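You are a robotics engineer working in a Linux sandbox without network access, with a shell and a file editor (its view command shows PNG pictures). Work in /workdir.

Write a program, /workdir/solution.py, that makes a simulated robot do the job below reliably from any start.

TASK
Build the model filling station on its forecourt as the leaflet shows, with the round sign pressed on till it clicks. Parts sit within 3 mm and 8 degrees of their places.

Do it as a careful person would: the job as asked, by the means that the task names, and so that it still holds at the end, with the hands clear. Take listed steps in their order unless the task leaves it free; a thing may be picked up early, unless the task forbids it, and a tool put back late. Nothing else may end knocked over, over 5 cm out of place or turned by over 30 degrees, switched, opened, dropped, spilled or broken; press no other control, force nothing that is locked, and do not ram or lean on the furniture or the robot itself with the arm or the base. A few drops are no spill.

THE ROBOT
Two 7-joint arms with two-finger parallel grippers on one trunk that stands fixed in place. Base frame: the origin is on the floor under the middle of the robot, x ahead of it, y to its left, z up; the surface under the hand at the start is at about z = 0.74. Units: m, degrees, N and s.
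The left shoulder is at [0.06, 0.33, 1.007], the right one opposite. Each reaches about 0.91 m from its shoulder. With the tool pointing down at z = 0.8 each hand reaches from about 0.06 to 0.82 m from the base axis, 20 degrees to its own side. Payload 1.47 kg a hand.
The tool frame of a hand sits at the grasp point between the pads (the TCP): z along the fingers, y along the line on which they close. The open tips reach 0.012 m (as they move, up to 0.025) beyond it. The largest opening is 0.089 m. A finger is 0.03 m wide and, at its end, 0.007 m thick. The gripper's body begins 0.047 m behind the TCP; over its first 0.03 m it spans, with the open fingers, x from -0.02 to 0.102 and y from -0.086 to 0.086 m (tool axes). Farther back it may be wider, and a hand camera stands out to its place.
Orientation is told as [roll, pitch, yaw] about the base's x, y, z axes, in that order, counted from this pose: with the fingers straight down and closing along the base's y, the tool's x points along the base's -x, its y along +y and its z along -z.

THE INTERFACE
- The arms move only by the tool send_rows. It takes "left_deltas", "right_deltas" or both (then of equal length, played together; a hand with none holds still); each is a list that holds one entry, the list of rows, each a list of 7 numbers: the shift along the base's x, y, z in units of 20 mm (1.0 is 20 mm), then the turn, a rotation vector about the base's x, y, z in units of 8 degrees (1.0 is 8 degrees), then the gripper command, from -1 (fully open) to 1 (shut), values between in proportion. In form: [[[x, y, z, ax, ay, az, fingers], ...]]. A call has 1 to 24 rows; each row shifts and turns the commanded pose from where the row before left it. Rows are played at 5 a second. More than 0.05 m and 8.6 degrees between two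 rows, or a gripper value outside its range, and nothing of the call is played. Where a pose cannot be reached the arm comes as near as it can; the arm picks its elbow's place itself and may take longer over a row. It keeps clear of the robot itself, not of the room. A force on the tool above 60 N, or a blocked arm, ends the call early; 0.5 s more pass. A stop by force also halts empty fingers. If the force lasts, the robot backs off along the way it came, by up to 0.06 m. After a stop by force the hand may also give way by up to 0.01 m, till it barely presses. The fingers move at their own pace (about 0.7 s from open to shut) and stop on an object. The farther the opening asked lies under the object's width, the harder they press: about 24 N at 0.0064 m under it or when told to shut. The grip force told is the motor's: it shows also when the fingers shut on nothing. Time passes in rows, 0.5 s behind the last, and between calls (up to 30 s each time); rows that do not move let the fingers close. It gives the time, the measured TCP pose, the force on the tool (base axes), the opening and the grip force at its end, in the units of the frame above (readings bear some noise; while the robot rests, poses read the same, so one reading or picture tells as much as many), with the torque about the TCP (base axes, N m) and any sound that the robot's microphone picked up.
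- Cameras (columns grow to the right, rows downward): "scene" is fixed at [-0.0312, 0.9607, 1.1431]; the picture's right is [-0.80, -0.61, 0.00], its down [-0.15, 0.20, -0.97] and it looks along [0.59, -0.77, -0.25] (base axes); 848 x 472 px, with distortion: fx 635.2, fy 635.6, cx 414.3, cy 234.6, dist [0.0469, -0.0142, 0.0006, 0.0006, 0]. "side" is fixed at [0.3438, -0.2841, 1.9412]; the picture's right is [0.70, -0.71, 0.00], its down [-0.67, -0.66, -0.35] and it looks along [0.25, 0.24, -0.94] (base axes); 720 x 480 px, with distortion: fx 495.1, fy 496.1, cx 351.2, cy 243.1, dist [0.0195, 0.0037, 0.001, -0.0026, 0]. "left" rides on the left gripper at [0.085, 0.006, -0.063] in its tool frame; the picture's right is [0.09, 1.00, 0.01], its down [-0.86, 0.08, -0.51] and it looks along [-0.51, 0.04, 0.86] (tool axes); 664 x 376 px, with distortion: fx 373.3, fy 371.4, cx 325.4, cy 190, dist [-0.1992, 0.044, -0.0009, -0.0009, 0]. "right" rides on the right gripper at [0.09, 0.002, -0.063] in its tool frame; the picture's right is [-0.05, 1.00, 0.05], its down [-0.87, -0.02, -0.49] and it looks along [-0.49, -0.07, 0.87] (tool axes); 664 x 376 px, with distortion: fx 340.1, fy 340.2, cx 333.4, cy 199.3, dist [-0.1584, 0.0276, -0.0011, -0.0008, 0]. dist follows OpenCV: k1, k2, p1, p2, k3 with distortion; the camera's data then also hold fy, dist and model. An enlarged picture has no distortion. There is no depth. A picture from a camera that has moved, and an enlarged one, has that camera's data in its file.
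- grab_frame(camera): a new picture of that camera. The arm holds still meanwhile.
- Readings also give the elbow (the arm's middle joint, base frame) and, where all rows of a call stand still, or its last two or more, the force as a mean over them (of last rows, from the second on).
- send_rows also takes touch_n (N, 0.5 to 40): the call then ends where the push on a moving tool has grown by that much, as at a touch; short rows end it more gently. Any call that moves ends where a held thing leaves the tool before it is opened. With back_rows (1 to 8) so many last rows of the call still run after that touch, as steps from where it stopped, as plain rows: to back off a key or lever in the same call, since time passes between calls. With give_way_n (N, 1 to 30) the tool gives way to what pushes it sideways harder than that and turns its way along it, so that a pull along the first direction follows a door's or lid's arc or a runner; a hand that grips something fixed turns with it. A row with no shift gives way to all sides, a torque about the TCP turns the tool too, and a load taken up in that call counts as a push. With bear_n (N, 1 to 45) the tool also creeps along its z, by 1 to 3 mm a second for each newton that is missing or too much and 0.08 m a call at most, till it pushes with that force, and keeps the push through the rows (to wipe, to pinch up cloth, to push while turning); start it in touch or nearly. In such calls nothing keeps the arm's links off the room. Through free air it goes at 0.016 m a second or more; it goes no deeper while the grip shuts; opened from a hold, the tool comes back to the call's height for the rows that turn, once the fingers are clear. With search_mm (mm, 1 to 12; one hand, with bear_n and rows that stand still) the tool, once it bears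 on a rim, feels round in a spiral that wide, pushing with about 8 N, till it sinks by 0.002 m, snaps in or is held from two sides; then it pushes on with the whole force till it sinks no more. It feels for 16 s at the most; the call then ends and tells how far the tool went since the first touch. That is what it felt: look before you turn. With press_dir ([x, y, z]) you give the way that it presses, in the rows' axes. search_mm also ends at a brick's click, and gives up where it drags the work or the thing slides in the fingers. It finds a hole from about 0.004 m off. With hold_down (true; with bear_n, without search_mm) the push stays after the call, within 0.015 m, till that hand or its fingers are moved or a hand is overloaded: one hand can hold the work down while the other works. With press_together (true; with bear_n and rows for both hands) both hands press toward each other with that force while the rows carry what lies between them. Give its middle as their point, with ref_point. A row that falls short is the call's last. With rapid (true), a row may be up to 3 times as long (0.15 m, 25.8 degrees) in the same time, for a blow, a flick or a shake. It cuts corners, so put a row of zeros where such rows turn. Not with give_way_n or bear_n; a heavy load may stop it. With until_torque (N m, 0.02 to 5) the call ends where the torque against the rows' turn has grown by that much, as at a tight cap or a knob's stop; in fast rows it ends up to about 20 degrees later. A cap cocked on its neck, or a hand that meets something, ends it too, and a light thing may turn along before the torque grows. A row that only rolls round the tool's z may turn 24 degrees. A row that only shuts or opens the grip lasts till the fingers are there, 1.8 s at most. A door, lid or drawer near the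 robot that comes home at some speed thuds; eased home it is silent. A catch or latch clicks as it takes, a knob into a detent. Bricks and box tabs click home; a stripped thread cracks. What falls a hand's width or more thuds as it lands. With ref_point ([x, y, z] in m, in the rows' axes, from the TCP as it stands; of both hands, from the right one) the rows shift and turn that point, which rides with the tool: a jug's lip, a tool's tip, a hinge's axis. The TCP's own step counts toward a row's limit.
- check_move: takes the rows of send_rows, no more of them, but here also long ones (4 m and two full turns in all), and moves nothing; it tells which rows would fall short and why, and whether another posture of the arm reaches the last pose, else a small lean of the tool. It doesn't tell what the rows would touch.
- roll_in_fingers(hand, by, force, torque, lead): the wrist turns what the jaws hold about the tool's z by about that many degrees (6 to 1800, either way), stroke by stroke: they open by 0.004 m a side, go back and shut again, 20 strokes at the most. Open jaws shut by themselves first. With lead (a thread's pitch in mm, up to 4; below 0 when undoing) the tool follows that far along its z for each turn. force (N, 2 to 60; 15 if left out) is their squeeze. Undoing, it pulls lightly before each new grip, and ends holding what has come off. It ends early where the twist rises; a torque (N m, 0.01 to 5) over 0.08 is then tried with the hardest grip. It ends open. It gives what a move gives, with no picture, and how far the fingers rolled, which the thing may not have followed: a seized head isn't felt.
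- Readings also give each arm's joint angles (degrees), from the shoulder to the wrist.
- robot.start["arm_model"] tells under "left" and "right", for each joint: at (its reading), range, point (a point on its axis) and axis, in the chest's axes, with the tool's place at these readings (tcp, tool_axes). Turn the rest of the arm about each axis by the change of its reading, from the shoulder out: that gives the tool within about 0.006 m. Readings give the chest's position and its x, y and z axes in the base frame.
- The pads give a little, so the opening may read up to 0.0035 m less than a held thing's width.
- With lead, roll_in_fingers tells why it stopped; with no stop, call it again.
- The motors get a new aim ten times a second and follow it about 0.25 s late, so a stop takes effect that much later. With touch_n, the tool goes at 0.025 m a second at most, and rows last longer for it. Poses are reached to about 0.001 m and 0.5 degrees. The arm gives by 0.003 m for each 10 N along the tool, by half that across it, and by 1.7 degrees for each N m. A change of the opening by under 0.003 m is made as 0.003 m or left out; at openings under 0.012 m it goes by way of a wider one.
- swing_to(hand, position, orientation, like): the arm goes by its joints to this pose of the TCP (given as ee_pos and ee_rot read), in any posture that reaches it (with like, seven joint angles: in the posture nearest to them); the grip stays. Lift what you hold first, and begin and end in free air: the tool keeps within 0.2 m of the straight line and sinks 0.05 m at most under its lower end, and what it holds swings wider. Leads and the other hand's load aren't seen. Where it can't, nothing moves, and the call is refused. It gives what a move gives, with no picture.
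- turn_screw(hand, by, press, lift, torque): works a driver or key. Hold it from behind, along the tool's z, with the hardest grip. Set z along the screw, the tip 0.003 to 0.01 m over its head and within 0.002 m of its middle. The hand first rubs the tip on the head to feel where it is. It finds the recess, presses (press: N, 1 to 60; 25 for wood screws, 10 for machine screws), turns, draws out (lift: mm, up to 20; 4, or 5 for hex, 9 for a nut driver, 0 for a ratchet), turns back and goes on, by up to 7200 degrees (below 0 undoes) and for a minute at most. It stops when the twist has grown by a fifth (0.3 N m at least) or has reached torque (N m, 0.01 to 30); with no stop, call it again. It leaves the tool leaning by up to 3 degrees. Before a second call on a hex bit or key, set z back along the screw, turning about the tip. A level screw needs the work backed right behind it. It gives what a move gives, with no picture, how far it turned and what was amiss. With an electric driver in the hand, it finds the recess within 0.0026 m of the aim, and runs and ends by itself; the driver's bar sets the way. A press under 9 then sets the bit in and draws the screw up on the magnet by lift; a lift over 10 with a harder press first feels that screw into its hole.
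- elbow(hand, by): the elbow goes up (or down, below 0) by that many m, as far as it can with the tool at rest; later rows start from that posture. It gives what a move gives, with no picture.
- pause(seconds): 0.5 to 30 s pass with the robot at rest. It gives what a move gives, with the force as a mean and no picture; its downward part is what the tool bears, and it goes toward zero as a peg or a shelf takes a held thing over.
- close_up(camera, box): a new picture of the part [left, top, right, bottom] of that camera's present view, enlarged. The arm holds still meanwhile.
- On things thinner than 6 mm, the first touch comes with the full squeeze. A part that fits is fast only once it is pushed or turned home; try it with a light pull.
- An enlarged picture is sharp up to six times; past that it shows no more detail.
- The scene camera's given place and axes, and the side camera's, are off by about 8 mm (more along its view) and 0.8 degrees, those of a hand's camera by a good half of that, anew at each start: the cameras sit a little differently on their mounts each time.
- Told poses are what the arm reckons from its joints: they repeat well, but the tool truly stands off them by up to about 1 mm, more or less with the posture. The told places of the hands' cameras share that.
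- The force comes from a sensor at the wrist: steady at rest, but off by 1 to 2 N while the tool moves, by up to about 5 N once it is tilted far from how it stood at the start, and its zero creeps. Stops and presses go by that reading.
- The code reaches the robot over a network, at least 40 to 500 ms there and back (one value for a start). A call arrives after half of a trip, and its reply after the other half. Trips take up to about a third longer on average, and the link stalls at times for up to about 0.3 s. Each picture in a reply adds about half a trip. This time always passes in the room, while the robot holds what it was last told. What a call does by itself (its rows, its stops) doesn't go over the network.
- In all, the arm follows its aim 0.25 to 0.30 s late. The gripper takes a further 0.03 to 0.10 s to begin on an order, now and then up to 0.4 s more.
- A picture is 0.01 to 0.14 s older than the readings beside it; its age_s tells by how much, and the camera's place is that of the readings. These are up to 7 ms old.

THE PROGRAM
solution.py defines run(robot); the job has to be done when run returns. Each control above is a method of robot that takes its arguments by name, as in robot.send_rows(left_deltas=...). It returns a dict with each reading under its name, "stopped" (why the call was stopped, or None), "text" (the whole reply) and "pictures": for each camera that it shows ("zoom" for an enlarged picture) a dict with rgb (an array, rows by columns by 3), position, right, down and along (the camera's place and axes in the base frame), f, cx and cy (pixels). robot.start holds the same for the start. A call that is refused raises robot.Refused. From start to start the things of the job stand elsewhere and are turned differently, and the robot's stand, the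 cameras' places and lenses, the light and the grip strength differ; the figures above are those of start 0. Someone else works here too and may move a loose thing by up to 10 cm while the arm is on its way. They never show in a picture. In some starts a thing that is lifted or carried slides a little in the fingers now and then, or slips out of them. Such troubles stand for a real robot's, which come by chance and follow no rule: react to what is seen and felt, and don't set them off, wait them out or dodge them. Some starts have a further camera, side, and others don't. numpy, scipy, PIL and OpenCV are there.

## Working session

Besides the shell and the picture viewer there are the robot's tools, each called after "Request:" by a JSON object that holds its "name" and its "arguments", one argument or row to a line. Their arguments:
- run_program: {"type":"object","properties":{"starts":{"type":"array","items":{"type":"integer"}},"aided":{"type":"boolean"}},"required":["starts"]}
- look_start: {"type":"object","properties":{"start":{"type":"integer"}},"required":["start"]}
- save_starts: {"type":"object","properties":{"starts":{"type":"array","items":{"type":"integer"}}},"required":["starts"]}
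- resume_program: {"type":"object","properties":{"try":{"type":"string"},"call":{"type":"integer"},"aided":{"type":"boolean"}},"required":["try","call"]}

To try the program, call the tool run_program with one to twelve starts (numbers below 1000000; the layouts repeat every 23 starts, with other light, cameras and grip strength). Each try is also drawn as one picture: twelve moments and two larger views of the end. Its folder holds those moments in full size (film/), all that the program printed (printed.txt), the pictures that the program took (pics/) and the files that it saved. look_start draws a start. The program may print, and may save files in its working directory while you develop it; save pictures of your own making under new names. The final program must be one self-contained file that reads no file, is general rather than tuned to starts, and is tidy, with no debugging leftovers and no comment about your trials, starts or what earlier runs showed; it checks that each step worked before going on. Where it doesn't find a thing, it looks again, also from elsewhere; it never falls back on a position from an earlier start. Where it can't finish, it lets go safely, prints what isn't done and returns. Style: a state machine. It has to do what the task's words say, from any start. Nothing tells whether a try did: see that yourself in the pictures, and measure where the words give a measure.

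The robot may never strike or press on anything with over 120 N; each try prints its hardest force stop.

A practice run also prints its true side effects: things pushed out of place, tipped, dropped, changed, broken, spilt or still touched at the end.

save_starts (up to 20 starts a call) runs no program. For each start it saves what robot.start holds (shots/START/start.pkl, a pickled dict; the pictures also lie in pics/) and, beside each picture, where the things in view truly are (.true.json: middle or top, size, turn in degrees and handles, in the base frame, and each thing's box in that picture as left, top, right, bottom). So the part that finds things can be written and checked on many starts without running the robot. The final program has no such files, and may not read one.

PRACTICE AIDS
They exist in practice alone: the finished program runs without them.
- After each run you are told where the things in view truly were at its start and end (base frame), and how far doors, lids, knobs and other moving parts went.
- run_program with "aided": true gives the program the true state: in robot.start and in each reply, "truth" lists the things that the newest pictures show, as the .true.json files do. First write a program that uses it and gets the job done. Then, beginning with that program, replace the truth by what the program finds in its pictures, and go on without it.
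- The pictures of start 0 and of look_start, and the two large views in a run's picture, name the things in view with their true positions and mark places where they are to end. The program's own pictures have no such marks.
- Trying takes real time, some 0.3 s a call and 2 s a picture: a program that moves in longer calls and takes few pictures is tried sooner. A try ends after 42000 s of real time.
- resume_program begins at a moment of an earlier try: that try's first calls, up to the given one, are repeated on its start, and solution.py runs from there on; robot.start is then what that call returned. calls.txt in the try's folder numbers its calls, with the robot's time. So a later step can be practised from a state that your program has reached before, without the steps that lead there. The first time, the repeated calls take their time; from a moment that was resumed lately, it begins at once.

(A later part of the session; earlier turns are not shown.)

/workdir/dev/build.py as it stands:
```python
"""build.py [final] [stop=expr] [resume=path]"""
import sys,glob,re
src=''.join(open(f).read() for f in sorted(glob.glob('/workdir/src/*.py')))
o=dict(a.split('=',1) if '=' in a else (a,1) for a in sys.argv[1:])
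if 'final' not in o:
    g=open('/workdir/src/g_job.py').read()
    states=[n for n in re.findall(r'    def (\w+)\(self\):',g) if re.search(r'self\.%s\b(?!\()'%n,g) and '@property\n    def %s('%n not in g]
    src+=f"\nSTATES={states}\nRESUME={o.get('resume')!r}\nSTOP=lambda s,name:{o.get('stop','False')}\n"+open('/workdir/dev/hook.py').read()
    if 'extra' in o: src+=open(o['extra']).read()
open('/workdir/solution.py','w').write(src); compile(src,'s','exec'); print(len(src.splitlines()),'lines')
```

```bash
cd /workdir && cat src/e_scene.py; cat dev/hook.py
```

```text
# ---------------------------------------------------------------------------- the scene

TABLE_HEIGHT = 740.0  # roughly; the pictures tell it exactly
GLIMPSED = 0.16  # likeness from which a thing counts as seen where it is expected
RECOGNISED = 0.27  # from which it counts as seen anywhere
SURE = 0.42  # and from which no better match is sought
AT_REST = (2.5, 2.5, 1.5, 2, 2, 5)  # slack of a part that rests where it was found

# Shapes that may be taken for each other, in the order of seeking: large and colourful ones first.
KINDS = [list(alike) for _, alike in itertools.groupby(
    sorted(dict.fromkeys(step.shape for step in STEPS), key=lambda shape: (shape.plain, -shape.radius)),
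    lambda shape: shape.radius)]


@dataclass(eq=False)
class Thing:
    shape: Shape
    place: np.ndarray
    score: float = 1.0  # how well it fitted the pictures

    @property
    def boxes(self):
        return self.place @ self.shape.solids

    @property
    def middle(self):
        return carry(self.place, self.shape.middle)[0]


def boxes_of(things):
    return np.concatenate([NO_BOXES] + [thing.boxes for thing in things])


def sighted(shape, guess, views, others):
    """The part that rests near the guess; a strip that goes on beyond its ends does not count as one."""
    score, place = locate(shape, guess, views, AT_REST, others)
    extent = np.ptp(shape.corners, axis=0)
    beyond = place @ pose(np.outer([1, -1], extent * (extent == extent.max())))
    if shape.plain:
        score *= 0.35 + prominence(shape, place, views, others)
    return Thing(shape, place, score - np.clip(likeness(shape, beyond, views) - 0.1, 0, None).max())


def find(shape, views, guesses, slack, least=RECOGNISED):
    """The level thing of this shape near one of the guesses."""
    found = [locate(shape, place, views, slack, NO_BOXES) for place in guesses]
    score, place = max(found, key=lambda pair: pair[0], default=(0, None))
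    if score < least:
        raise Trouble(f"the {shape.name} is not to be seen")
    return Thing(shape, levelled(place), score)


def calibrated(arm, station, views):
    """Corrects the arm's camera by these views of the forecourt, and tells where they put it."""
    shape, place = station.shape, station.place
    seen = [max((locate(shape, place, [view], (spread, spread, spread, 0.7, 0.7, 1.5), NO_BOXES)
                 for spread in (5, 9, 14)), key=lambda pair: pair[0])[1] for view in views]
    for tolerance in (2, 0.4, 0.2):
        matches = [match_edges(shape, where, view, 0.8, NO_BOXES) for where, view in zip(seen, views)]
        cameras = np.array([view.camera for view in views])

        def errors(steps):
            return misfits(stepped(place, steps[:6]), cameras @ pose(steps[6:9], steps[9:]), matches)

        steps = least_errors(errors, np.zeros(12), (20, 20, 20, 0.01, 0.01, 5, 10, 10, 10, 2, 2, 2), tolerance)
        place, arm.correction = stepped(place, steps[:6]), arm.correction @ pose(steps[6:9], steps[9:])
        seen = [place] * len(views)
    if np.median([likeness(shape, place[None], [view], NO_BOXES) for view in views]) < 0.5:
        arm.correction = BASE
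        raise Trouble(f"the views of the {arm.side} camera do not agree")
    plaster = carry(place, lattice(np.arange(50, 140, 5), np.arange(-40, 20, 5), [0]))
    pixels = [np.int32(view.pixels(carry(inv(view.camera), plaster))).clip(0, view.size - 1) for view in views]
    arm.gains = balancing(np.concatenate([view.rgb[at[:, 1], at[:, 0]] for view, at in zip(views, pixels)]))
    return place


class Scene:
    """What stands where: the station as far as it is built, the loose parts and everything else."""

    def __init__(self, overview):
        shape = forecourt()
        table = lattice(np.arange(200, 1150, 8), np.arange(-750, 750, 8), [TABLE_HEIGHT + 8])
        self.station = find(shape, overview, search(shape, overview, table, [Z], NO_BOXES, 8), (10, 10, 12, 1, 1, 3))
        self.built, self.loose = [], []
        self.first_views = []  # of the board before anything was touched
        self.attempts = []  # the things gone for since the last one was taken
        self.set_around(overview)

    def set_around(self, overview):
        """Places the board under the forecourt, and the leaflet somewhere behind the board."""
        self.table = self.station.place @ pose((0, 30, -24))  # under the middle of the board
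        self.board = self.table @ box(350, 160, (0, 8))[None]
        behind = pose(lattice(np.arange(-500, 500, 12), np.arange(130, 260, 12), [0]))
        places = (self.table @ behind[:, None] @ spin(Z, [-10, 0, 10])).reshape(-1, 4, 4)
        shape = leaflet()
        guesses = places[likeliest(shape, places, overview, 150, 5)]
        self.leaflet = find(shape, overview, guesses, (8, 8, 0.001, 0.001, 0.001, 1), GLIMPSED)
        self.clutter = self.crowded

    @property
    def floor(self):
        return np.concatenate([self.board, [self.table @ box(800, 500, (-40, 0))]])

    @property
    def crowded(self):
        """The layer over the table in which there may be things that were not seen."""
        return self.table @ box(900, 700, (0, 130))[None]

    def obstacles(self, *without):
        things = [thing for thing in (self.station, self.leaflet, *self.loose) if thing not in without]
        return boxes_of(things)

    def ground(self, points):
        """The points, let down onto the forecourt, the board or the table."""
        points = points * [1, 1, 0] + origin(self.table)[2] * Z
        for surface, height in ((self.board, 8), (self.station.boxes[:1], 16)):
            points[inside(points + Z, surface), 2] += height
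        return points

    def area(self, pitch):
        """Ground points wherever a part can be."""
        return self.ground(carry(self.table, lattice(np.arange(-540, 540, pitch), np.arange(-380, 260, pitch), [0])))

    def peril(self, points):
        """How bad it is to lose a part at these points: by the fall, and by the distance from open ground."""
        points = carry(inv(self.table), points)
        return points[:, 2] + 2 * norm(points[:, :2] - points[:, :2].clip((-380, -200), (300, 110)), axis=1)

    def goal(self, step):
        return self.station.place @ step.goal

    def set_built(self, steps):
        self.built, self.station.shape = steps, forecourt()
        for step in steps:
            self.station.shape.join(step.shape, step.goal, marked=all(step.lead))
        self.station.shape.finished().sample /= 1 + 0.3 * len(steps)

    def relocate(self, views):
        """Places the station anew, wherever on the board it has got to."""
        station, bare = self.station, forecourt()
        score, place = locate(station.shape, station.place, views, (6, 6, 0.3, 0.01, 0.01, 3), NO_BOXES)
        if score < SURE:
            board = self.area(6) * [1, 1, 0] + (origin(self.table)[2] + 8) * Z
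            guesses = [place, *search(bare, views, board, [Z], NO_BOXES, 6)]
            place = find(station.shape, views, guesses, (8, 8, 0.3, 0.01, 0.01, 3)).place
        station.place = levelled(place)

    def built_boxes(self, without):
        return boxes_of(Thing(step.shape, self.goal(step)) for step in self.built if step is not without)

    def examine(self, step, views, others):
        """Whether the views allow that the part of this step is in its place, and the part as they show it there."""
        others = np.concatenate([others, self.station.boxes[:2], self.built_boxes(step), boxes_of(self.loose)])
        ideal = Thing(step.shape, self.goal(step))
        seated, adrift = (Thing(step.shape, *locate(step.shape, ideal.place, views, slack, others)[::-1])
                          for slack in ((0.7, 0.7, 0.7, 0.7, 0.7, 1), (3, 3, 4, 3, 3, 4)))
        seen = adrift if adrift.score > seated.score + 0.1 else seated
        off = rotate(inv(ideal.place), seen.middle - ideal.middle)
        if any(step.lead) and not all(step.lead):
            off[0] /= 3  # along its groove, the next walls push it into place
        astray = (norm(off) > 2.7 or apart(seen.place, ideal.place)[1] > 6) and seen.score > RECOGNISED
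        absent = seen.score < GLIMPSED and sightings(step.shape, ideal.place, views, others)
        return not (astray or absent), seen

    def audit(self, views):
        """Strikes off the uppermost built parts that are not in their places, and counts in lost ones that are."""
        for step in STEPS[::-1]:
            middle = Thing(step.shape, self.goal(step)).middle
            covered = hidden(middle + 500 * Z, middle[None], self.built_boxes(step))[0]
            if step in self.built and not covered:
                placed, seen = self.examine(step, views, NO_BOXES)
                if not placed:
                    self.set_built([other for other in self.built if other is not step])
                    if seen.score > RECOGNISED:
                        self.loose.append(seen)
            elif step not in self.built and step.shape in self.missing():
                placed, seen = self.examine(step, views, NO_BOXES)
                if placed and seen.score > RECOGNISED:
                    self.set_built(self.built + [step])

    def missing(self):
        """The shapes of the parts that are neither built in nor known to lie somewhere."""
        shapes = [step.shape for step in STEPS if step not in self.built]
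        for thing in self.loose:
            shapes.remove(thing.shape)
        return shapes

    def credit(self, thing):
        """Its likeness, less for vain attempts at its place, and for a fallen bar that may be just an edge of the room."""
        attempts = sum(other.shape is thing.shape and norm(other.middle - thing.middle) < 12 for other in self.attempts)
        doubt = 0
        if thing.shape.plain and thing.place[2, 2] < 0.9:
            aligned = np.abs(thing.place[:3, 2] @ self.table[:3, :2]).min() < 0.05
            doubt = max(0.7 * thing.score * aligned, likeness(thing.shape, thing.place[None], self.first_views)[0])
        return thing.score - 0.1 * attempts - doubt

    def settle_on(self, alike, rivals):
        """Takes the rivals that fit best for the parts of these shapes, as far as they leave each other room."""
        self.loose = [thing for thing in self.loose if thing.shape not in alike]
        for thing in sorted(rivals, key=self.credit, reverse=True):
            if (thing.score > RECOGNISED and thing.shape in self.missing()
                    and clearance(thing.boxes[None], boxes_of(self.loose))[0] > -3):
                self.loose.append(thing)

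    def recheck(self, alike, views, wanted=()):
        """Places the known parts of these shapes anew, if the views show them well or they are wanted."""
        rivals = []
        for thing in (thing for thing in self.loose if thing.shape in alike):
            others = self.obstacles(thing)
            if sightings(thing.shape, thing.place, views, others) < 2:
                rivals.append(thing)
                continue
            seen = [sighted(shape, varied(thing.place, np.r_[0, 0, 0, turn * Z], pose(thing.middle)), views, others)
                    for shape in alike for turn in (0, 90, 180, 270)[:4 // len(shape.twins)]]
            faint = GLIMPSED < max(one.score for one in seen) < min(thing.score, SURE)
            rivals += [thing] if faint and thing.shape not in wanted else seen
        self.settle_on(alike, rivals)

    def seek(self, alike, views, ground, ups, sure):
        """Searches for the parts of these shapes that are missing, or in view and with less credit than this."""
        rivals = [thing for thing in self.loose if thing.shape in alike]
        doubtful = [thing for thing in rivals
                    if self.credit(thing) < sure and sightings(thing.shape, thing.place, views, NO_BOXES)]
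        others = self.obstacles(*doubtful)
        for shape, level in itertools.product(alike, np.unique(ground[:, 2])):
            if shape in self.missing() + [thing.shape for thing in doubtful]:
                rivals += [sighted(shape, place, views, others)
                           for place in search(shape, views, ground[ground[:, 2] == level], shape.ups[ups], others)]
        self.settle_on(alike, rivals)

    def review(self, views, wanted=()):
        """Checks the known parts and seeks the others; the wanted ones also in unusual places and postures."""
        ground = self.area(3)
        beside = ground[ground[:, 2] < origin(self.table)[2] + 12]
        for alike in KINDS:
            self.recheck(alike, views, wanted)
            self.seek(alike, views, beside, slice(alike[0].usual), SURE)
        for alike in KINDS:
            if set(alike) & set(wanted):
                self.seek(alike, views, ground, slice(None), 0)

    def map_clutter(self, views, overview):
        """Finds what lies heaped on the table around the board."""
        self.first_views, known = views, grown(self.obstacles(), 4)
        cells = np.concatenate([self.area(30), carry(self.table, lattice(np.arange(-540, 150, 30), [280, 310, 340, 370], [0]))])
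        cells = cells[~inside(cells + Z, grown(np.concatenate([self.board, known]), 20))]
        heights, standing = np.zeros(len(cells)), np.ones(len(cells), bool)
        for height in (10, 40, 70, 100):
            standing &= colour_share([*views, *overview], cells + height * Z, [CHANNEL["table"], CHANNEL["grey"]])[0] < 0.3
            heights[standing] = height + 25
        heaps = [pose(cell) @ box(20, 20, (0, height)) for cell, height in zip(cells, heights) if height]
        self.clutter = np.concatenate([self.table @ holders(), np.reshape(heaps, (-1, 4, 4))])


# ============================ dev hooks
import pickle,time,traceback,os,sys
np.set_printoptions(suppress=True,linewidth=200)
LOG=open('log.txt','w'); SHOTS=[]; TRUTH={}; NOW=['',0,None]; T0=time.time()
def log(*a): print(*a,file=LOG,flush=True)
def r1(x,n=1): return np.round(x,n).tolist()
def pp(P): return f"{r1(origin(P))} {r1(Rotation.from_matrix(P[:3,:3]).as_euler('xyz',degrees=True))}"
class Spy:
    def __init__(s,r): s.r=r; s.start=r.start; s.Refused=r.Refused; s.t=0; s.truth(r.start)
    def truth(s,rep):
        new=[t for t in rep.get('truth') or [] if 'size' in t]
        for t in new:
            same=[k for k in TRUTH if k[0]==t['name']]; cap=2 if t['name'] in('short shop wall','canopy column') else 1
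            c=np.array(t['centre']); near=sorted(same,key=lambda k:norm(np.array(TRUTH[k]['centre'])-c))
            key=near[0] if near and (len(same)>=cap or norm(np.array(TRUTH[near[0]]['centre'])-c)<.011) else (t['name'],len(same))
            TRUTH[key]=t
    def __getattr__(s,n):
        def f(**k):
            try: rep=getattr(s.r,n)(**k)
            except s.Refused as e: log('   REFUSED',n,r1(k.get('like',0)),str(e)[:200]); raise
            NOW[1]+=1; s.t=rep.get('time_s',s.t); s.truth(rep); h='left' if 'left_deltas' in k or k.get('hand')=='left' else 'right'
            if n!='close_up':
                ex=[l for l in rep['text'].split('\n') if not l.startswith(('left_','right_','chest','time_s','stopped','truth','left joints','right joints')) and l.strip()]
                B=NOW[2]; off=''
                if B and B.plan and len(B.plan.arm.load) and B.plan.arm.side==h and NOW[0] not in('take','bring'):
                    B.plan.arm.read(rep); G=B.scene.goal(B.plan.step); off=f"off {r1(B.offset())} {r1(turn_of(inv(G)@B.carried))} F {r1(np.array(rep[h+'_force'])@G[:3,:3])}"
                if NOW[0]=='press': off=f"off {r1(np.array(rep[h+'_ee_pos'])*1000)} F {rep[h+'_force']}"
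                if n=='swing_to': off=f"dj {np.abs(np.array(rep[h+'_joint angles'])-k['like']).max():.0f} dp {1000*norm(np.array(rep[h+'_ee_pos'])-k['position']):.1f}"
                log(f"   #{NOW[1]} t{s.t} {n} {h[0]}",len(k.get(h+'_deltas',[[]])[0]),{a:b for a,b in k.items() if a.endswith('_n')} or '',off or f"F {rep[h+'_force']}",'w',round(rep[h+'_grip_width']*1000,1),(rep['stopped'] or '')[:110],str(ex)[:200] if ex else '')
            return rep
        return f
_vi=View.__init__
def vi(s,p,arm,depth):
    _vi(s,p,arm,depth); s.n=len(SHOTS); B=NOW[2]
    SHOTS.append(dict(p,rgb=cv2.imencode('.jpg',p['rgb'],[cv2.IMWRITE_JPEG_QUALITY,95,cv2.IMWRITE_JPEG_SAMPLING_FACTOR,cv2.IMWRITE_JPEG_SAMPLING_FACTOR_444])[1],side=arm.side,tool=arm.tool,width=arm.width,joints=arm.joints,tag=NOW[0],depth=depth,correction=arm.correction,offset=arm.offset,gains=arm.gains,call=NOW[1],truth=list(TRUTH.values())))
    log(f'   picture {s.n} {arm.side}')
View.__init__=vi
_loc=locate
def locate(shape,guess,views,slack,others,pivot=None):
    s,P=_loc(shape,guess,views,slack,others,pivot)
    if NOW[0] in('approach','aim','check','inspect','press') or sys._getframe(1).f_code.co_name in('examine','relocate'):
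        d=pose(carry(guess,shape.middle)[0]) if pivot is None else pivot; d=inv(d)@P@inv(guess)@d
        log(f'   locate {shape.name} {[v.n for v in views]} {s:.2f} {pp(d)}'); CALLS.append((NOW[0],shape.name,[st.shape.name for st in NOW[2].scene.built],guess,[(v.n,v.told) for v in views],slack,others,pivot,s,P))
    return s,P
_rec=reconcile
def reconcile(items,views):
    R=_rec(items,views); log('   reconcile',*[pp(inv(i[4])@P@inv(i[1])@i[4]) for i,P in zip(items,R)]); return R
CALLS=[]
_rev=Scene.review
def rev(s,views,wanted=()):
    old=list(s.loose); t0=time.time(); _rev(s,views,wanted)
    log(f'   review {time.time()-t0:.0f}s missing',[m.name for m in s.missing()],*[f'\n     {t.shape.name} {t.score:.2f} {pp(t.place)}' for t in s.loose if t not in old])
Scene.review=rev
def wrap(name):
    f=getattr(Builder,name)
    def g(s):
        NOW[0]=name; NOW[2]=s; log(f'== {name} call {NOW[1]} real {time.time()-T0:.0f}')
        if name in('choose','approach','bring','aim','press','inspect','recover','survey'):
            rs=[a.robot for a in s.arms]; pl=s.planner; rb=s.robot; s.robot=None; s.planner=None
            for a in s.arms: a.robot=None
            os.makedirs('st',exist_ok=True); dump((name,s,STEPS),f'st/{NOW[1]}.pkl')
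            for a in s.arms: a.robot=rb
            s.robot=rb; s.planner=pl
        if STOP(s,name): return None
        try: nxt=f(s)
        except Exception as e:
            log('!!',repr(e))
            if not isinstance(e,(Trouble,s.robot.Refused)): log(traceback.format_exc()); print('BUG',traceback.format_exc()[-300:])
            raise
        if name=='choose' and nxt==s.approach:
            p=s.plan; tl=lambda P:round(angle_between((P@p.grasp)[:3,2],-Z))
            log(f"   PLAN {p.step.shape.name} {p.arm.side} w{p.width} tilt {tl(p.thing.place)}/{tl(s.scene.goal(p.step))} {pp(p.grasp)} {'' if p.step in STEPS else 'STAGE'}")
        if name in('calibrate','survey'): log('   offsets',r1(s.arms[0].offset)); log('   cal',[pp(a.correction) for a in s.arms],pp(s.scene.station.place),'leaflet',pp(inv(s.scene.station.place)@s.scene.leaflet.place))
        return nxt
    g.__name__=name; setattr(Builder,name,g)
class Pk(pickle.Pickler):
    def persistent_id(s,o): return o.__name__ if isinstance(o,type) and o.__name__ in('Builder','Arm','Scene','Thing','Shape','Step','Plan') else None
def flat(o,memo):
    if id(o) in memo: return memo[id(o)]
    n=type(o).__name__
    if n=='Step' and o in STEPS: return ('@step',STEPS.index(o))
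    if n=='Shape': return ('@shape',o.name)
    if n in('Builder','Arm','Scene','Thing','Step','Plan'):
        r=memo[id(o)]={'@':n}; r.update({k:flat(v,memo) for k,v in vars(o).items() if k not in('optics','overview','close_views','unfold','first_views')})
        if n=='Arm': r['optics']={**o.optics,'rgb':np.zeros(o.optics['rgb'].shape[:2]+(0,))}
        return r
    if isinstance(o,list): return [flat(x,memo) for x in o]
    if isinstance(o,dict): return {'@':'dict','items':[(flat(k,memo),flat(v,memo)) for k,v in o.items()]}
    return o
def dump(x,f): pickle.dump((x[0],flat(x[1],{})),open(f,'wb'))
def unflat(o,memo):
    if isinstance(o,tuple) and len(o)==2 and isinstance(o[0],str) and o[0][0]=='@':
        return STEPS[o[1]] if o[0]=='@step' else {**{s.shape.name:s.shape for s in STEPS},'forecourt':forecourt(),'leaflet':leaflet()}[o[1]]
    if isinstance(o,list): return [unflat(x,memo) for x in o]
    if isinstance(o,dict) and '@' in o:
        if id(o) in memo: return memo[id(o)]
        if o['@']=='dict': return {unflat(k,memo):unflat(v,memo) for k,v in o['items']}
        c=globals()[o['@']]; r=memo[id(o)]=c.__new__(c); r.__dict__.update({k:unflat(v,memo) for k,v in o.items() if k!='@'}); return r
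    return o
def restore(f,robot=None,planner=True):
    name,o=pickle.load(open(f,'rb')); B=unflat(o,{}); B.robot=robot
    for a in B.arms: a.robot=robot
    for k,v in dict(station_doubted=False,presses=0,doubted=np.full(3,np.inf)).items(): vars(B).setdefault(k,v)
    vars(B).pop('clicked',0)
    for a in B.arms: vars(a).setdefault('heard_click',False); vars(a).setdefault('offset',0*Z); vars(a).setdefault('dazzled',False)
    B.scene.first_views=[]; vars(B.scene).setdefault("attempts",[]); B.overview=[]; B.scene.set_built(B.scene.built); B.planner=planner and Planner(B.arms,B.scene); return name,B
for _n in STATES: wrap(_n)
def run(robot):
    spy=Spy(robot); B=None
    try:
        if RESUME:
            name,B=restore(RESUME,spy); NOW[1]=int(os.path.basename(RESUME)[:-4]); B.unfold=getattr(B,name)
        else: B=Builder(spy)
        B.run()
    except Exception: print(traceback.format_exc()[-900:]); log(traceback.format_exc())
    finally:
        pickle.dump((SHOTS,list(TRUTH.values()),CALLS,{k:v for k,v in robot.start.items() if k!='pictures'}|{'pictures':{h:robot.start['pictures'][h] for h in('left','right') if h in robot.start.get('pictures',{})}}),open('shots.pkl','wb'))
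        if B and B.scene:
            F=B.scene.station.place; print('goals',*[f"{st.shape.name[:7]} {','.join('%.0f'%x for x in Thing(st.shape,F@st.goal).middle)};" for st in [STEPS[i] for i in (3,2,0,1,4,5,6,7,8,9,10,12,11)]],'F',r1(origin(F)))
        print(f'robot {spy.t:.0f} s real {time.time()-T0:.0f} s calls {NOW[1]} pics {len(SHOTS)} MB {__import__("resource").getrusage(0).ru_maxrss//1000}')
```

```bash
cd /workdir && cat src/f_plan.py && python3 dev/build.py "stop=s.setbacks>12"
```

```text
# ---------------------------------------------------------------------------- planning

OPENING = 10.0  # how much wider than the part the fingers open
HOVER = pose(-60 * Z)  # from a grasp back to where the hand waits and looks
LIFT = pose(22 * Z)  # frees a part from its holder
WAITING = 16.0  # height over the rim of its seat at which a held part is measured
LEANS = {0: 40, 5: 15, 12: 10, 19: 7}  # sideways leans for a longer reach, and how deep the pads may then grip


def leaning(lean, widths):
    """Leans the tool sideways about its fingertips."""
    tips = np.multiply.outer(fingertip(widths) - 4, Z)
    return pose(tips, lean * X) @ pose(-tips)


def opened(width):
    return min(width + OPENING, WIDE_OPEN)


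class Grasps:
    """The ways to hold a shape: the tool's poses in its frame, their widths, depths and merits."""

    def __init__(self, shape, shell):
        turns = (spin(Y, np.arange(0, 360, 10))[:, None] @ spin(Z, [0, 180])).reshape(-1, 1, 4, 4)
        self.shell, found = shell, []
        for hold, width in shape.holds:
            tip = fingertip(width)
            shifts = pose(lattice([-11, 0, 11], [0], np.array([0, 3, 6, 9, 16, 27]) - tip))
            tools = (hold @ turns @ shifts).reshape(-1, 4, 4)
            hand = np.concatenate([finger_boxes(width + 3), grown(shell, 3)])
            tools = tools[clearance(tools[:, None] @ hand, shape.solids, 1.0) > 0.3]
            pad = lattice(np.arange(-14, 15, 2), [width / 2 - 1.5], tip - np.arange(1, 40, 2))
            touching = inside(carry(tools, pad).reshape(-1, 3), shape.solids).reshape(len(tools), -1)
            depths = (touching * (tip - pad[:, 2])).max(1)
            merits = 2.5 * np.sqrt(touching.mean(1)) + 0.005 * hold[2, 3] - 0.01 * abs(hold[0, 3])
            found.append([column[touching.mean(1) > 0.03] for column in (tools, width + 0 * depths, depths, merits)])
        self.tools, self.widths, self.depths, self.merits = (np.concatenate(column) for column in zip(*found))

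    def hands(self, chosen):
        """Boxes that the hand takes up as it opens from these grasps, in the tool frame."""
        widths, which = np.unique(self.widths[chosen], return_inverse=True)
        return np.array([np.concatenate([finger_boxes(width)[::5], finger_boxes(opened(width)), self.shell])
                         for width in widths])[which]


@dataclass
class Plan:
    """Which arm takes which thing how, and where it puts it."""
    arm: Arm
    thing: Thing
    step: Step
    grasp: np.ndarray  # the tool's pose in the thing's frame
    width: float
    lean: float

    @property
    def take(self):
        return self.thing.place @ self.grasp @ leaning(self.lean, self.width)

    @property
    def held(self):
        """The likeliest grasp once the leaning fingers have shut."""
        return self.grasp @ leaning(self.lean / 2, self.width)


class Planner:
    """Finds a grasp that works where a part lies and where it belongs, or a place to regrip it."""

    def __init__(self, arms, scene):
        self.arms, self.scene = arms, scene
        shell = np.concatenate([arms[0].shell, arms[1].shell[-2:-1]])
        self.grasps = {shape: Grasps(shape, shell) for shape in dict.fromkeys(step.shape for step in STEPS)}

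    def obstacles(self, thing):
        return np.concatenate([self.scene.obstacles(thing), self.scene.clutter])

    def rate(self, thing, places, chosen, lean=0):
        """How good the chosen grasps are with the thing at these places, by arm, place and grasp."""
        grasps, obstacles = self.grasps[thing.shape], self.obstacles(thing)
        tools = places[:, None] @ grasps.tools[chosen] @ leaning(lean, grasps.widths[chosen])
        tilts = angle_between(tools[..., :3, 2], -Z)
        scores = np.full((2, *tilts.shape), -np.inf)
        where = np.argwhere((tilts < 95) & (grasps.depths[chosen] <= LEANS[abs(lean)]))
        for batch in np.array_split(where, len(where) // 600 + 1) if len(where) else ():
            hands = tools[batch[:, 0], batch[:, 1], None] @ grasps.hands(chosen[batch[:, 1]])
            aloft = clearance(hands, self.scene.floor, 2.0) > 1.5
            gaps = clearance(hands[aloft], obstacles, 10.0)
            place, grasp = batch[aloft][gaps > 2].T
            for index, arm in enumerate(self.arms) if len(place) else ():
                joints, reached = arm.solve(tools[place, grasp])
                links = arm.body(tools[place, grasp], joints, NO_BOXES)
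                reached &= clearance(links, np.concatenate([self.scene.floor, self.scene.leaflet.boxes]), 9.0) > 8
                ease = np.minimum(joints - arm.limits[:, 0], arm.limits[:, 1] - joints).min(1).clip(max=30) / 30
                camera_tilt = angle_between((tools[place, grasp] @ arm.mount)[:, :3, 2], -Z)
                score = 0.2 * gaps[gaps > 2] + ease - tilts[place, grasp] / 90 - camera_tilt / 120
                scores[index, place, grasp] = np.where(reached, score, -np.inf)
        return scores

    def takes(self, plan):
        """Whether the open hand can get to the part and lift it."""
        arm, thing, take = plan.arm, plan.thing, plan.take
        obstacles, hand = np.concatenate([self.obstacles(thing), self.scene.floor]), arm.hand(opened(plan.width))
        everything = np.concatenate([obstacles, thing.boxes])
        return (arm.passes(np.array([take, *line(take, take @ HOVER, 12)]), hand, everything)
                and arm.passes(line(take, LIFT @ take, 12), hand, obstacles)
                and clearance((LIFT @ thing.boxes)[None], obstacles)[0] > -2
                and arm.route(take @ HOVER, hand, everything, start=arm.home) is not None)

    def puts(self, plan, start):
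        """Whether the hand can bring the part from this pose of the tool to its place, and leave it there."""
        arm, step, grasp, goal = plan.arm, plan.step, plan.grasp, self.scene.goal(plan.step)
        obstacles, shut = np.concatenate([self.obstacles(plan.thing), self.scene.floor]), arm.hand(plan.width)
        tools = goal @ np.array([step.entering(10, step.depth + WAITING), step.entering(0, step.depth), BASE]) @ grasp
        loaded = np.concatenate([shut, inv(grasp) @ step.shape.solids])
        return (arm.passes(tools, shut, obstacles)
                and arm.passes(line(tools[-1] @ HOVER, tools[-1], 12), arm.hand(opened(plan.width)), obstacles)
                and arm.route(tools[0], loaded, obstacles, start=start) is not None)

    def best(self, thing, scores, steps, chosen, lean):
        """The best plan that works; scores go by arm, twin, step and chosen grasp."""
        grasps, place = self.grasps[thing.shape], thing.place
        scores = scores + RANDOM.normal(0, 0.05, scores.shape)
        for _ in range(40):
            if scores.max() == -np.inf:
                break
            arm, twin, step, grasp = np.unravel_index(scores.argmax(), scores.shape)
            thing.place = place @ thing.shape.twins[twin]
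            tool = grasps.tools[chosen[grasp]]
            plan = Plan(self.arms[arm], thing, steps[step], tool, grasps.widths[chosen[grasp]], lean)
            outcomes = [plan] + [replace(plan, grasp=plan.held)] * bool(lean)
            if self.takes(plan) and all(self.puts(outcome, LIFT @ plan.take) for outcome in outcomes):
                return plan
            scores[arm, twin, step] -= 0.6 * (apart(grasps.tools[chosen], tool)[1] < 15)
            scores[arm, twin, step, grasp] = -np.inf
        thing.place = place
        return None

    def resting_places(self, thing, arms):
        """Steps that put the thing down on empty spots of the board, near all of these arms."""
        scene = self.scene
        spots = scene.area(20)
        spots = spots[inside(spots - Z, grown(scene.board, [-25, -25, 0]))]
        rests = np.array([thing.shape.resting(up) for up in thing.shape.ups if up[2] >= 0])
        turns = pose(turn=turn_of(scene.table)) @ spin(Z, np.arange(0, 360, 30))
        places = (pose(spots)[:, None, None] @ turns[:, None] @ rests).reshape(-1, 4, 4)
        room = clearance(places[:, None] @ thing.shape.solids, self.obstacles(thing), 35.0)
        feet = carry(places, thing.shape.corners) * [1, 1, 0] + (origin(scene.table)[2] + 4) * Z
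        room[~inside(feet.reshape(-1, 3), grown(scene.board, 5)).reshape(len(places), -1).all(1)] = 0
        distance = np.max([norm(origin(places) - arm.shoulder, axis=1) for arm in arms], axis=0)
        merit = np.where(room > 12, room - 0.2 * distance.clip(650) + RANDOM.normal(0, 8, len(room)), -np.inf)
        merit = merit.reshape(len(spots), -1)
        order = np.argsort(-merit, axis=0)[:6] * merit.shape[1] + np.arange(merit.shape[1])
        return [Step(thing.shape, inv(scene.station.place) @ places[index], 0)
                for index in order.flat if merit.flat[index] > -np.inf]

    def direct(self, thing, step, taking, putting, lean):
        return self.best(thing, (taking + putting)[:, :, None], [step], np.arange(taking.shape[-1]), lean)

    def staged(self, thing, step, taking, putting, lean):
        """A plan that sets the thing down where it can be taken in a way that suits the step."""
        arms = [self.arms[scores.max((1, 2)).argmax()] for scores in (taking, putting)]
        merits = self.grasps[step.shape].merits
        rests = self.resting_places(thing, arms[:1]) + self.resting_places(thing, arms)
        if not rests:
            return None
        places = np.array([self.scene.goal(rest) for rest in rests])
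        first, second = (np.argsort(-scores + RANDOM.normal(0, spread, len(merits)))[:80]
                         for scores, spread in ((taking.max((0, 1)) + merits, 0.5), (putting.max((0, 1)), 0.8)))
        onward = (self.rate(thing, places, second) + putting[:, :, second]).max((0, 2))
        onward -= apart(places, self.scene.goal(step))[1] / 120
        down = self.rate(thing, places, first) + merits[first] + onward.clip(min=-5)[:, None]
        return self.best(thing, taking[:, :, None, first] + down[:, None], rests, first, lean)

    def plan(self, step):
        """A plan that builds in a part for this step, or else one that lays it ready for that."""
        merits = self.grasps[step.shape].merits
        every = np.arange(len(merits))
        things = [thing for thing in self.scene.loose if thing.shape is step.shape]
        putting = {thing: self.rate(thing, self.scene.goal(step)[None], every) + merits for thing in things}
        things = [thing for thing in things if putting[thing].max() > -np.inf]
        for way, size in [(self.direct, 0), (self.direct, 5), *itertools.product([self.staged], LEANS)]:
            options = [(self.rate(thing, thing.place @ step.shape.twins, every, lean), thing, lean)
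                       for thing in things for lean in {size, -size}]
            for taking, thing, lean in sorted(options, key=lambda option: -(option[0] + merits).max()):
                plan = taking.max() > -np.inf and way(thing, step, taking, putting[thing], lean)
                if plan:
                    return plan
        raise Trouble(f"there is no way to bring the {step.shape.name} to its place")

    def aside(self, plan):
        """The plan, changed so that it sets the held part down on the board."""
        def tilt(rest):
            return angle_between((self.scene.goal(rest) @ plan.grasp)[:3, 2], -Z).round(-1)

        for rest in sorted(self.resting_places(plan.thing, [plan.arm]), key=tilt):
            if self.puts(replace(plan, step=rest), plan.arm.tool):
                return replace(plan, step=rest)
        raise Trouble(f"there is no place to set the {plan.thing.shape.name} down")

    def pressing(self, point):
        """An arm, and a pose as upright as may be with its shut fingertips just over this point."""
        obstacles = np.concatenate([self.obstacles(None), self.scene.floor])
        for tilt, arm in itertools.product(range(0, 41, 5), self.arms):
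            outward = unit((point - arm.shoulder) * [1, 1, 0])
            for roll in (0, 90, -90, 45, -45, 135, -135):
                bearing = np.degrees(np.arctan2(outward[1], outward[0])) + roll
                tool = pose(point + 10 * Z, tilt * np.cross(outward, Z)) @ spin(Z, bearing) @ spin(X, 180)
                tool = tool @ pose(-fingertip(0) * Z)
                joints, reached = arm.solve(pose(np.outer([-30, 0, 25], Z)) @ tool)
                if reached.all() and joints[:, 3].min() > 45 and arm.route(tool, arm.hand(0), obstacles, arm.home):
                    return arm, tool
        raise Trouble("no hand gets over the sign")


def viewpoint_route(arm, points, distances, obstacles, keep_out, blockers, earlier, spread, twist):
    """A route to a camera pose that shows the points from another side than the earlier ones, or None."""
    middle = points.mean(0)
    tips = [(0, 0), *itertools.product((16, 30, 44, 58), range(0, 360, 30))]
    sides = np.array([spin(Z, bearing) @ spin(Y, tip) for tip, bearing in tips])
    eyes = (pose(middle) @ sides[:, None] @ pose(np.outer(distances, Z))).reshape(-1, 4, 4)
    covered = np.repeat([hidden(eye, points, blockers).mean() for eye in origin(eyes)], 8)
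    cameras = (eyes[:, None] @ spin(Z, np.arange(0, 360, 45)) @ DOWN).reshape(-1, 4, 4)
    cost = (70 * covered + 0.08 * norm(origin(cameras) - middle, axis=1) + RANDOM.normal(0, 2, len(cameras))
            + 0.3 * np.abs(angle_between(cameras[:, :3, 2], -Z) - 28))
    if earlier:
        cost -= angle_between(cameras[:, None, :3, 2], np.array(earlier)[:, :3, 2]).min(1).clip(max=spread)
        turns = np.stack(np.broadcast_arrays(cameras, *earlier), axis=1)[..., :3, :3]
        variety = np.linalg.svd((turns - turns.mean(1, keepdims=True)).reshape(len(turns), -1, 3), compute_uv=False)
        cost -= twist * (variety @ [0.1, 0.1, 1])  # the camera's mount shows only in turns about all its axes
    tools = cameras @ inv(arm.mount)
    upright = (angle_between(tools[:, :3, 2], -Z) < 70) & (clearance(tools[:, None] @ arm.riding, keep_out, 21.0) > 20)
    tools, cost = tools[upright], cost[upright]
    joints, reached = arm.solve(tools)
    order = np.argsort(cost + 0.1 * np.abs(joints - arm.joints).max(1) + 0.5 * (45 - joints[:, 3]).clip(0))
    order = order[reached[order]][:100]
    order = order[clearance(arm.body(tools[order], joints[order], arm.riding), obstacles) > 25]
    routes = (arm.route(tool, arm.riding, obstacles) for tool in tools[order[:8]])
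    return next((route for route in routes if route is not None), None)
2207 lines
```

Request:
{"name": "run_program", "arguments": {
  "starts": [1015,1017,1018,1019,1020]
}}

```text
start 1015: the program ran to its end; ended at 1229 s after 647 calls; force stops 0; side effects: none; picture: runs/045_start1015/film.png
truly, at the start (base frame, m): shop front middle [0.779, 0.364, 0.788], turned -85.0 degrees; long shop wall middle [0.674, 0.355, 0.788], turned -85.0 degrees; short shop wall middle [0.7, 0.398, 0.788], turned 177.0 degrees; short shop wall middle [0.705, 0.307, 0.788], turned 174.0 degrees; shop roof middle [0.611, 0.343, 0.759], turned -98.0 degrees; red fuel pump middle [0.721, -0.193, 0.779], turned -86.0 degrees; green fuel pump middle [0.7, -0.094, 0.779], turned -99.0 degrees; canopy column middle [0.792, -0.12, 0.8], turned -16.0 degrees; canopy column middle [0.797, -0.147, 0.8], turned 97.0 degrees; station canopy middle [0.631, -0.252, 0.756], turned -52.0 degrees; sign pole middle [0.83, -0.194, 0.8], turned 106.0 degrees; model taxi middle [0.474, 0.333, 0.762], turned 51.0 degrees; round sign middle [0.661, -0.126, 0.756], turned 2.0 degrees; plaster forecourt middle [0.648, 0.089, 0.76], turned -85.0 degrees; blue project board middle [0.678, 0.092, 0.752], turned -85.0 degrees
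truly, at the end (base frame, m): shop front middle [0.692, 0.011, 0.794], turned -85.0 degrees; long shop wall middle [0.736, 0.015, 0.794], turned 95.0 degrees; short shop wall middle [0.71, 0.063, 0.794], turned -84.0 degrees; short shop wall middle [0.719, -0.038, 0.794], turned -84.0 degrees; shop roof middle [0.715, 0.013, 0.837], turned -85.0 degrees; red fuel pump middle [0.631, 0.148, 0.791], turned -85.0 degrees; green fuel pump middle [0.634, 0.108, 0.791], turned -84.0 degrees; canopy column middle [0.627, 0.188, 0.806], turned -84.0 degrees; canopy column middle [0.638, 0.068, 0.806], turned -175.0 degrees; station canopy middle [0.633, 0.128, 0.858], turned -85.0 degrees; sign pole middle [0.597, -0.034, 0.804], turned 95.0 degrees; model taxi middle [0.579, 0.123, 0.78], turned -85.0 degrees; round sign middle [0.597, -0.034, 0.874], turned 95.0 degrees
The filling station is built.
goals shop fr 692,11,794; long wa 736,15,794; short w 709,64,794; short w 718,-38,794; roof 714,13,837; red pum 631,148,791; green p 635,108,791; column 627,188,806; column 638,68,806; canopy 633,128,858; pole 598,-34,804; taxi 579,123,782; sign 598,-34,874; F [648.4, 89.4, 765.8]
robot 1228 s real 1772 s calls 647 pics 142 MB 628

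start 1017: the program ran to its end; ended at 1179 s after 654 calls; force stops 0; side effects: none; picture: runs/045_start1017/film.png
truly, at the start (base frame, m): shop front middle [0.67, 0.26, 0.79], turned 97.0 degrees; long shop wall middle [0.774, 0.272, 0.79], turned 97.0 degrees; short shop wall middle [0.717, 0.306, 0.79], turned -173.0 degrees; short shop wall middle [0.727, 0.226, 0.79], turned -173.0 degrees; shop roof middle [0.584, 0.227, 0.762], turned -45.0 degrees; red fuel pump middle [0.738, -0.281, 0.782], turned -89.0 degrees; green fuel pump middle [0.706, -0.189, 0.782], turned 21.0 degrees; canopy column middle [0.801, -0.178, 0.803], turned 7.0 degrees; canopy column middle [0.805, -0.257, 0.803], turned 81.0 degrees; station canopy middle [0.6, -0.276, 0.758], turned 82.0 degrees; sign pole middle [0.833, -0.307, 0.802], turned 93.0 degrees; model taxi middle [0.461, 0.193, 0.765], turned 121.0 degrees; round sign middle [0.701, -0.256, 0.759], turned 161.0 degrees
truly, at the end (base frame, m): shop front middle [0.697, -0.084, 0.796], turned -83.0 degrees; long shop wall middle [0.741, -0.079, 0.796], turned 97.0 degrees; short shop wall middle [0.725, -0.132, 0.796], turned -83.0 degrees; short shop wall middle [0.713, -0.03, 0.796], turned -83.0 degrees; shop roof middle [0.719, -0.081, 0.84], turned -83.0 degrees; red fuel pump middle [0.632, 0.052, 0.794], turned -83.0 degrees; green fuel pump middle [0.637, 0.012, 0.794], turned 97.0 degrees; canopy column middle [0.642, -0.028, 0.809], turned 97.0 degrees; canopy column middle [0.627, 0.091, 0.809], turned -173.0 degrees; station canopy middle [0.635, 0.032, 0.86], turned -83.0 degrees; sign pole middle [0.604, -0.131, 0.806], turned 97.0 degrees; model taxi middle [0.582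, 0.024, 0.783], turned -83.0 degrees; round sign middle [0.604, -0.131, 0.877], turned 98.0 degrees
The filling station is built.
goals shop fr 696,-84,797; long wa 740,-79,797; short w 712,-31,797; short w 724,-132,797; roof 718,-81,840; red pum 632,52,795; green p 636,12,795; column 627,91,809; column 641,-28,809; canopy 634,32,861; pole 603,-131,807; taxi 580,25,785; sign 603,-131,877; F [650.8, -6.6, 769.1]
robot 1179 s real 1717 s calls 654 pics 140 MB 602

start 1018: the program ran to its end; ended at 1037 s after 600 calls; force stops 0; side effects: none; picture: runs/045_start1018/film.png
truly, at the start (base frame, m): shop front middle [0.748, 0.317, 0.796], turned 87.0 degrees; long shop wall middle [0.65, 0.323, 0.796], turned 91.0 degrees; short shop wall middle [0.687, 0.371, 0.796], turned -167.0 degrees; short shop wall middle [0.702, 0.295, 0.796], turned 169.0 degrees; shop roof middle [0.592, 0.306, 0.767], turned -98.0 degrees; red fuel pump middle [0.683, -0.197, 0.787], turned -2.0 degrees; green fuel pump middle [0.689, -0.152, 0.787], turned -25.0 degrees; canopy column middle [0.781, -0.154, 0.808], turned -75.0 degrees; canopy column middle [0.806, -0.193, 0.808], turned 93.0 degrees; station canopy middle [0.569, -0.218, 0.764], turned 120.0 degrees; sign pole middle [0.786, -0.237, 0.808], turned 80.0 degrees; model taxi middle [0.424, 0.284, 0.767], turned 70.0 degrees; round sign middle [0.686, -0.272, 0.764], turned -85.0 degrees; plaster forecourt middle [0.64, 0.059, 0.768], turned -85.0 degrees; blue project board middle [0.669, 0.062, 0.76], turned -85.0 degrees
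truly, at the end (base frame, m): shop front middle [0.682, -0.02, 0.802], turned -85.0 degrees; long shop wall middle [0.726, -0.016, 0.802], turned -85.0 degrees; short shop wall middle [0.709, -0.068, 0.802], turned 95.0 degrees; short shop wall middle [0.7, 0.033, 0.802], turned -85.0 degrees; shop roof middle [0.704, -0.017, 0.845], turned -85.0 degrees; red fuel pump middle [0.623, 0.118, 0.799], turned -85.0 degrees; green fuel pump middle [0.626, 0.078, 0.799], turned -86.0 degrees; canopy column middle [0.619, 0.158, 0.814], turned -85.0 degrees; canopy column middle [0.629, 0.038, 0.814], turned -175.0 degrees; station canopy middle [0.624, 0.098, 0.866], turned 95.0 degrees; sign pole middle [0.587, -0.064, 0.812], turned -85.0 degrees; model taxi middle [0.571, 0.094, 0.788], turned -86.0 degrees; round sign middle [0.587, -0.064, 0.882], turned 94.0 degrees
The filling station is built.
goals shop fr 682,-20,802; long wa 726,-16,802; short w 700,33,802; short w 708,-69,802; roof 704,-18,845; red pum 623,118,800; green p 626,78,800; column 619,158,814; column 629,38,814; canopy 624,98,866; pole 587,-64,812; taxi 570,93,790; sign 587,-64,882; F [639.5, 59.0, 774.0]
robot 1037 s real 1488 s calls 600 pics 138 MB 584

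start 1019: the program ran to its end; ended at 1306 s after 680 calls; force stops 0; side effects: none; picture: runs/045_start1019/film.png
truly, at the start (base frame, m): shop front middle [0.457, -0.324, 0.792], turned 77.0 degrees; long shop wall middle [0.577, -0.356, 0.792], turned 82.0 degrees; short shop wall middle [0.519, -0.388, 0.792], turned -8.0 degrees; short shop wall middle [0.51, -0.291, 0.792], turned -13.0 degrees; shop roof middle [0.663, -0.368, 0.763], turned 94.0 degrees; red fuel pump middle [0.634, 0.103, 0.783], turned 122.0 degrees; green fuel pump middle [0.661, 0.185, 0.783], turned 72.0 degrees; canopy column middle [0.552, 0.125, 0.804], turned -98.0 degrees; canopy column middle [0.585, 0.181, 0.804], turned 117.0 degrees; station canopy middle [0.765, 0.104, 0.76], turned 141.0 degrees; sign pole middle [0.568, 0.234, 0.804], turned -98.0 degrees; model taxi middle [0.748, -0.439, 0.767], turned 123.0 degrees; round sign middle [0.612, 0.218, 0.76], turned -114.0 degrees; model filling station leaflet middle [0.435, 0.299, 0.878], turned 82.0 degrees; club t-shirt middle [0.366, -0.093, 0.783], its own corners (two of the hem, then the upper outer ends) [[0.384, -0.014, 0.748], [0.39, -0.096, 0.747], [0.268, -0.098, 0.749], [0.441, -0.045, 0.75]], the middle of its top edge [0.302, -0.178, 0.747], 17% lying open; blue project board middle [0.635, -0.1, 0.756], turned 82.0 degrees
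truly, at the end (base frame, m): shop front middle [0.641, -0.017, 0.798], turned 81.0 degrees; long shop wall middle [0.597, -0.011, 0.798], turned -99.0 degrees; short shop wall middle [0.627, 0.036, 0.798], turned -99.0 degrees; short shop wall middle [0.612, -0.065, 0.798], turned 81.0 degrees; shop roof middle [0.62, -0.014, 0.841], turned 81.0 degrees; red fuel pump middle [0.668, -0.165, 0.795], turned 81.0 degrees; green fuel pump middle [0.674, -0.126, 0.795], turned 82.0 degrees; canopy column middle [0.662, -0.205, 0.81], turned -99.0 degrees; canopy column middle [0.68, -0.086, 0.81], turned 172.0 degrees; station canopy middle [0.67, -0.146, 0.862], turned 81.0 degrees; sign pole middle [0.743, 0.004, 0.808], turned -98.0 degrees; model taxi middle [0.724, -0.153, 0.784], turned 81.0 degrees; round sign middle [0.743, 0.004, 0.878], turned 82.0 degrees; model filling station leaflet middle [0.435, 0.299, 0.878], turned 82.0 degrees
The filling station is built.
goals shop fr 641,-18,799; long wa 597,-11,799; short w 612,-65,799; short w 627,36,799; roof 619,-14,842; red pum 667,-165,796; green p 673,-126,796; column 662,-205,811; column 679,-86,811; canopy 670,-145,863; pole 743,3,808; taxi 724,-153,786; sign 743,3,879; F [664.4, -104.1, 770.6]
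robot 1306 s real 1856 s calls 680 pics 152 MB 635

start 1020: the program ran to its end; ended at 1070 s after 641 calls; force stops 0; side effects: none; picture: runs/045_start1020/film.png
truly, at the start (base frame, m): shop front middle [0.761, 0.245, 0.793], turned 90.0 degrees; long shop wall middle [0.673, 0.237, 0.793], turned 93.0 degrees; short shop wall middle [0.729, 0.27, 0.793], turned -168.0 degrees; short shop wall middle [0.708, 0.206, 0.793], turned 180.0 degrees; shop roof middle [0.576, 0.265, 0.765], turned -80.0 degrees; red fuel pump middle [0.643, -0.25, 0.785], turned -162.0 degrees; green fuel pump middle [0.674, -0.272, 0.785], turned 171.0 degrees; canopy column middle [0.73, -0.223, 0.806], turned 78.0 degrees; canopy column middle [0.731, -0.263, 0.806], turned 82.0 degrees; station canopy middle [0.469, -0.239, 0.761], turned -48.0 degrees; sign pole middle [0.764, -0.339, 0.805], turned 94.0 degrees; model taxi middle [0.466, 0.218, 0.768], turned -131.0 degrees; round sign middle [0.595, -0.349, 0.762], turned 150.0 degrees; plaster forecourt middle [0.605, -0.016, 0.765], turned -90.0 degrees
truly, at the end (base frame, m): shop front middle [0.641, -0.099, 0.799], turned -90.0 degrees; long shop wall middle [0.685, -0.098, 0.799], turned 90.0 degrees; short shop wall middle [0.663, -0.15, 0.799], turned -90.0 degrees; short shop wall middle [0.664, -0.047, 0.799], turned 90.0 degrees; shop roof middle [0.663, -0.098, 0.843], turned 90.0 degrees; red fuel pump middle [0.593, 0.044, 0.797], turned -90.0 degrees; green fuel pump middle [0.593, 0.004, 0.797], turned -90.0 degrees; canopy column middle [0.593, -0.036, 0.812], turned 90.0 degrees; canopy column middle [0.593, 0.084, 0.812], turned 90.0 degrees; station canopy middle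 [0.594, 0.024, 0.863], turned 90.0 degrees; sign pole middle [0.543, -0.134, 0.809], turned -90.0 degrees; model taxi middle [0.539, 0.024, 0.786], turned -90.0 degrees; round sign middle [0.543, -0.134, 0.88], turned 89.0 degrees
The filling station is built.
goals shop fr 641,-98,799; long wa 685,-98,799; short w 663,-47,799; short w 663,-149,799; roof 663,-98,842; red pum 593,44,797; green p 593,4,797; column 593,84,812; column 593,-36,812; canopy 593,24,863; pole 543,-134,809; taxi 539,24,787; sign 543,-134,879; F [604.8, -16.0, 771.3]
robot 1070 s real 1591 s calls 641 pics 142 MB 666
```

```bash
cd /workdir && cat dev/sum.sh && dev/sum.sh 045 | cut -c1-400 | head -60; cp -r src tmp/src_045
```

```text
#!/bin/bash
# sum.sh run : unusual events per start
for d in /workdir/runs/$(printf %03d $1)_start*; do echo -n "${d##*_}: "; awk '/PLAN/{p=$2} /^== (missed|find_st|inspect|straighten)/{printf "%s@%s(%s) ",$2,$4,p} /STAGE/{printf "stage(%s) ",$2} /^!!/{printf "!!(%s) ",p}' $d/log.txt; echo; done
start*: awk: fatal: cannot open file `/workdir/runs/037_start*/log.txt' for reading: No such file or directory
```

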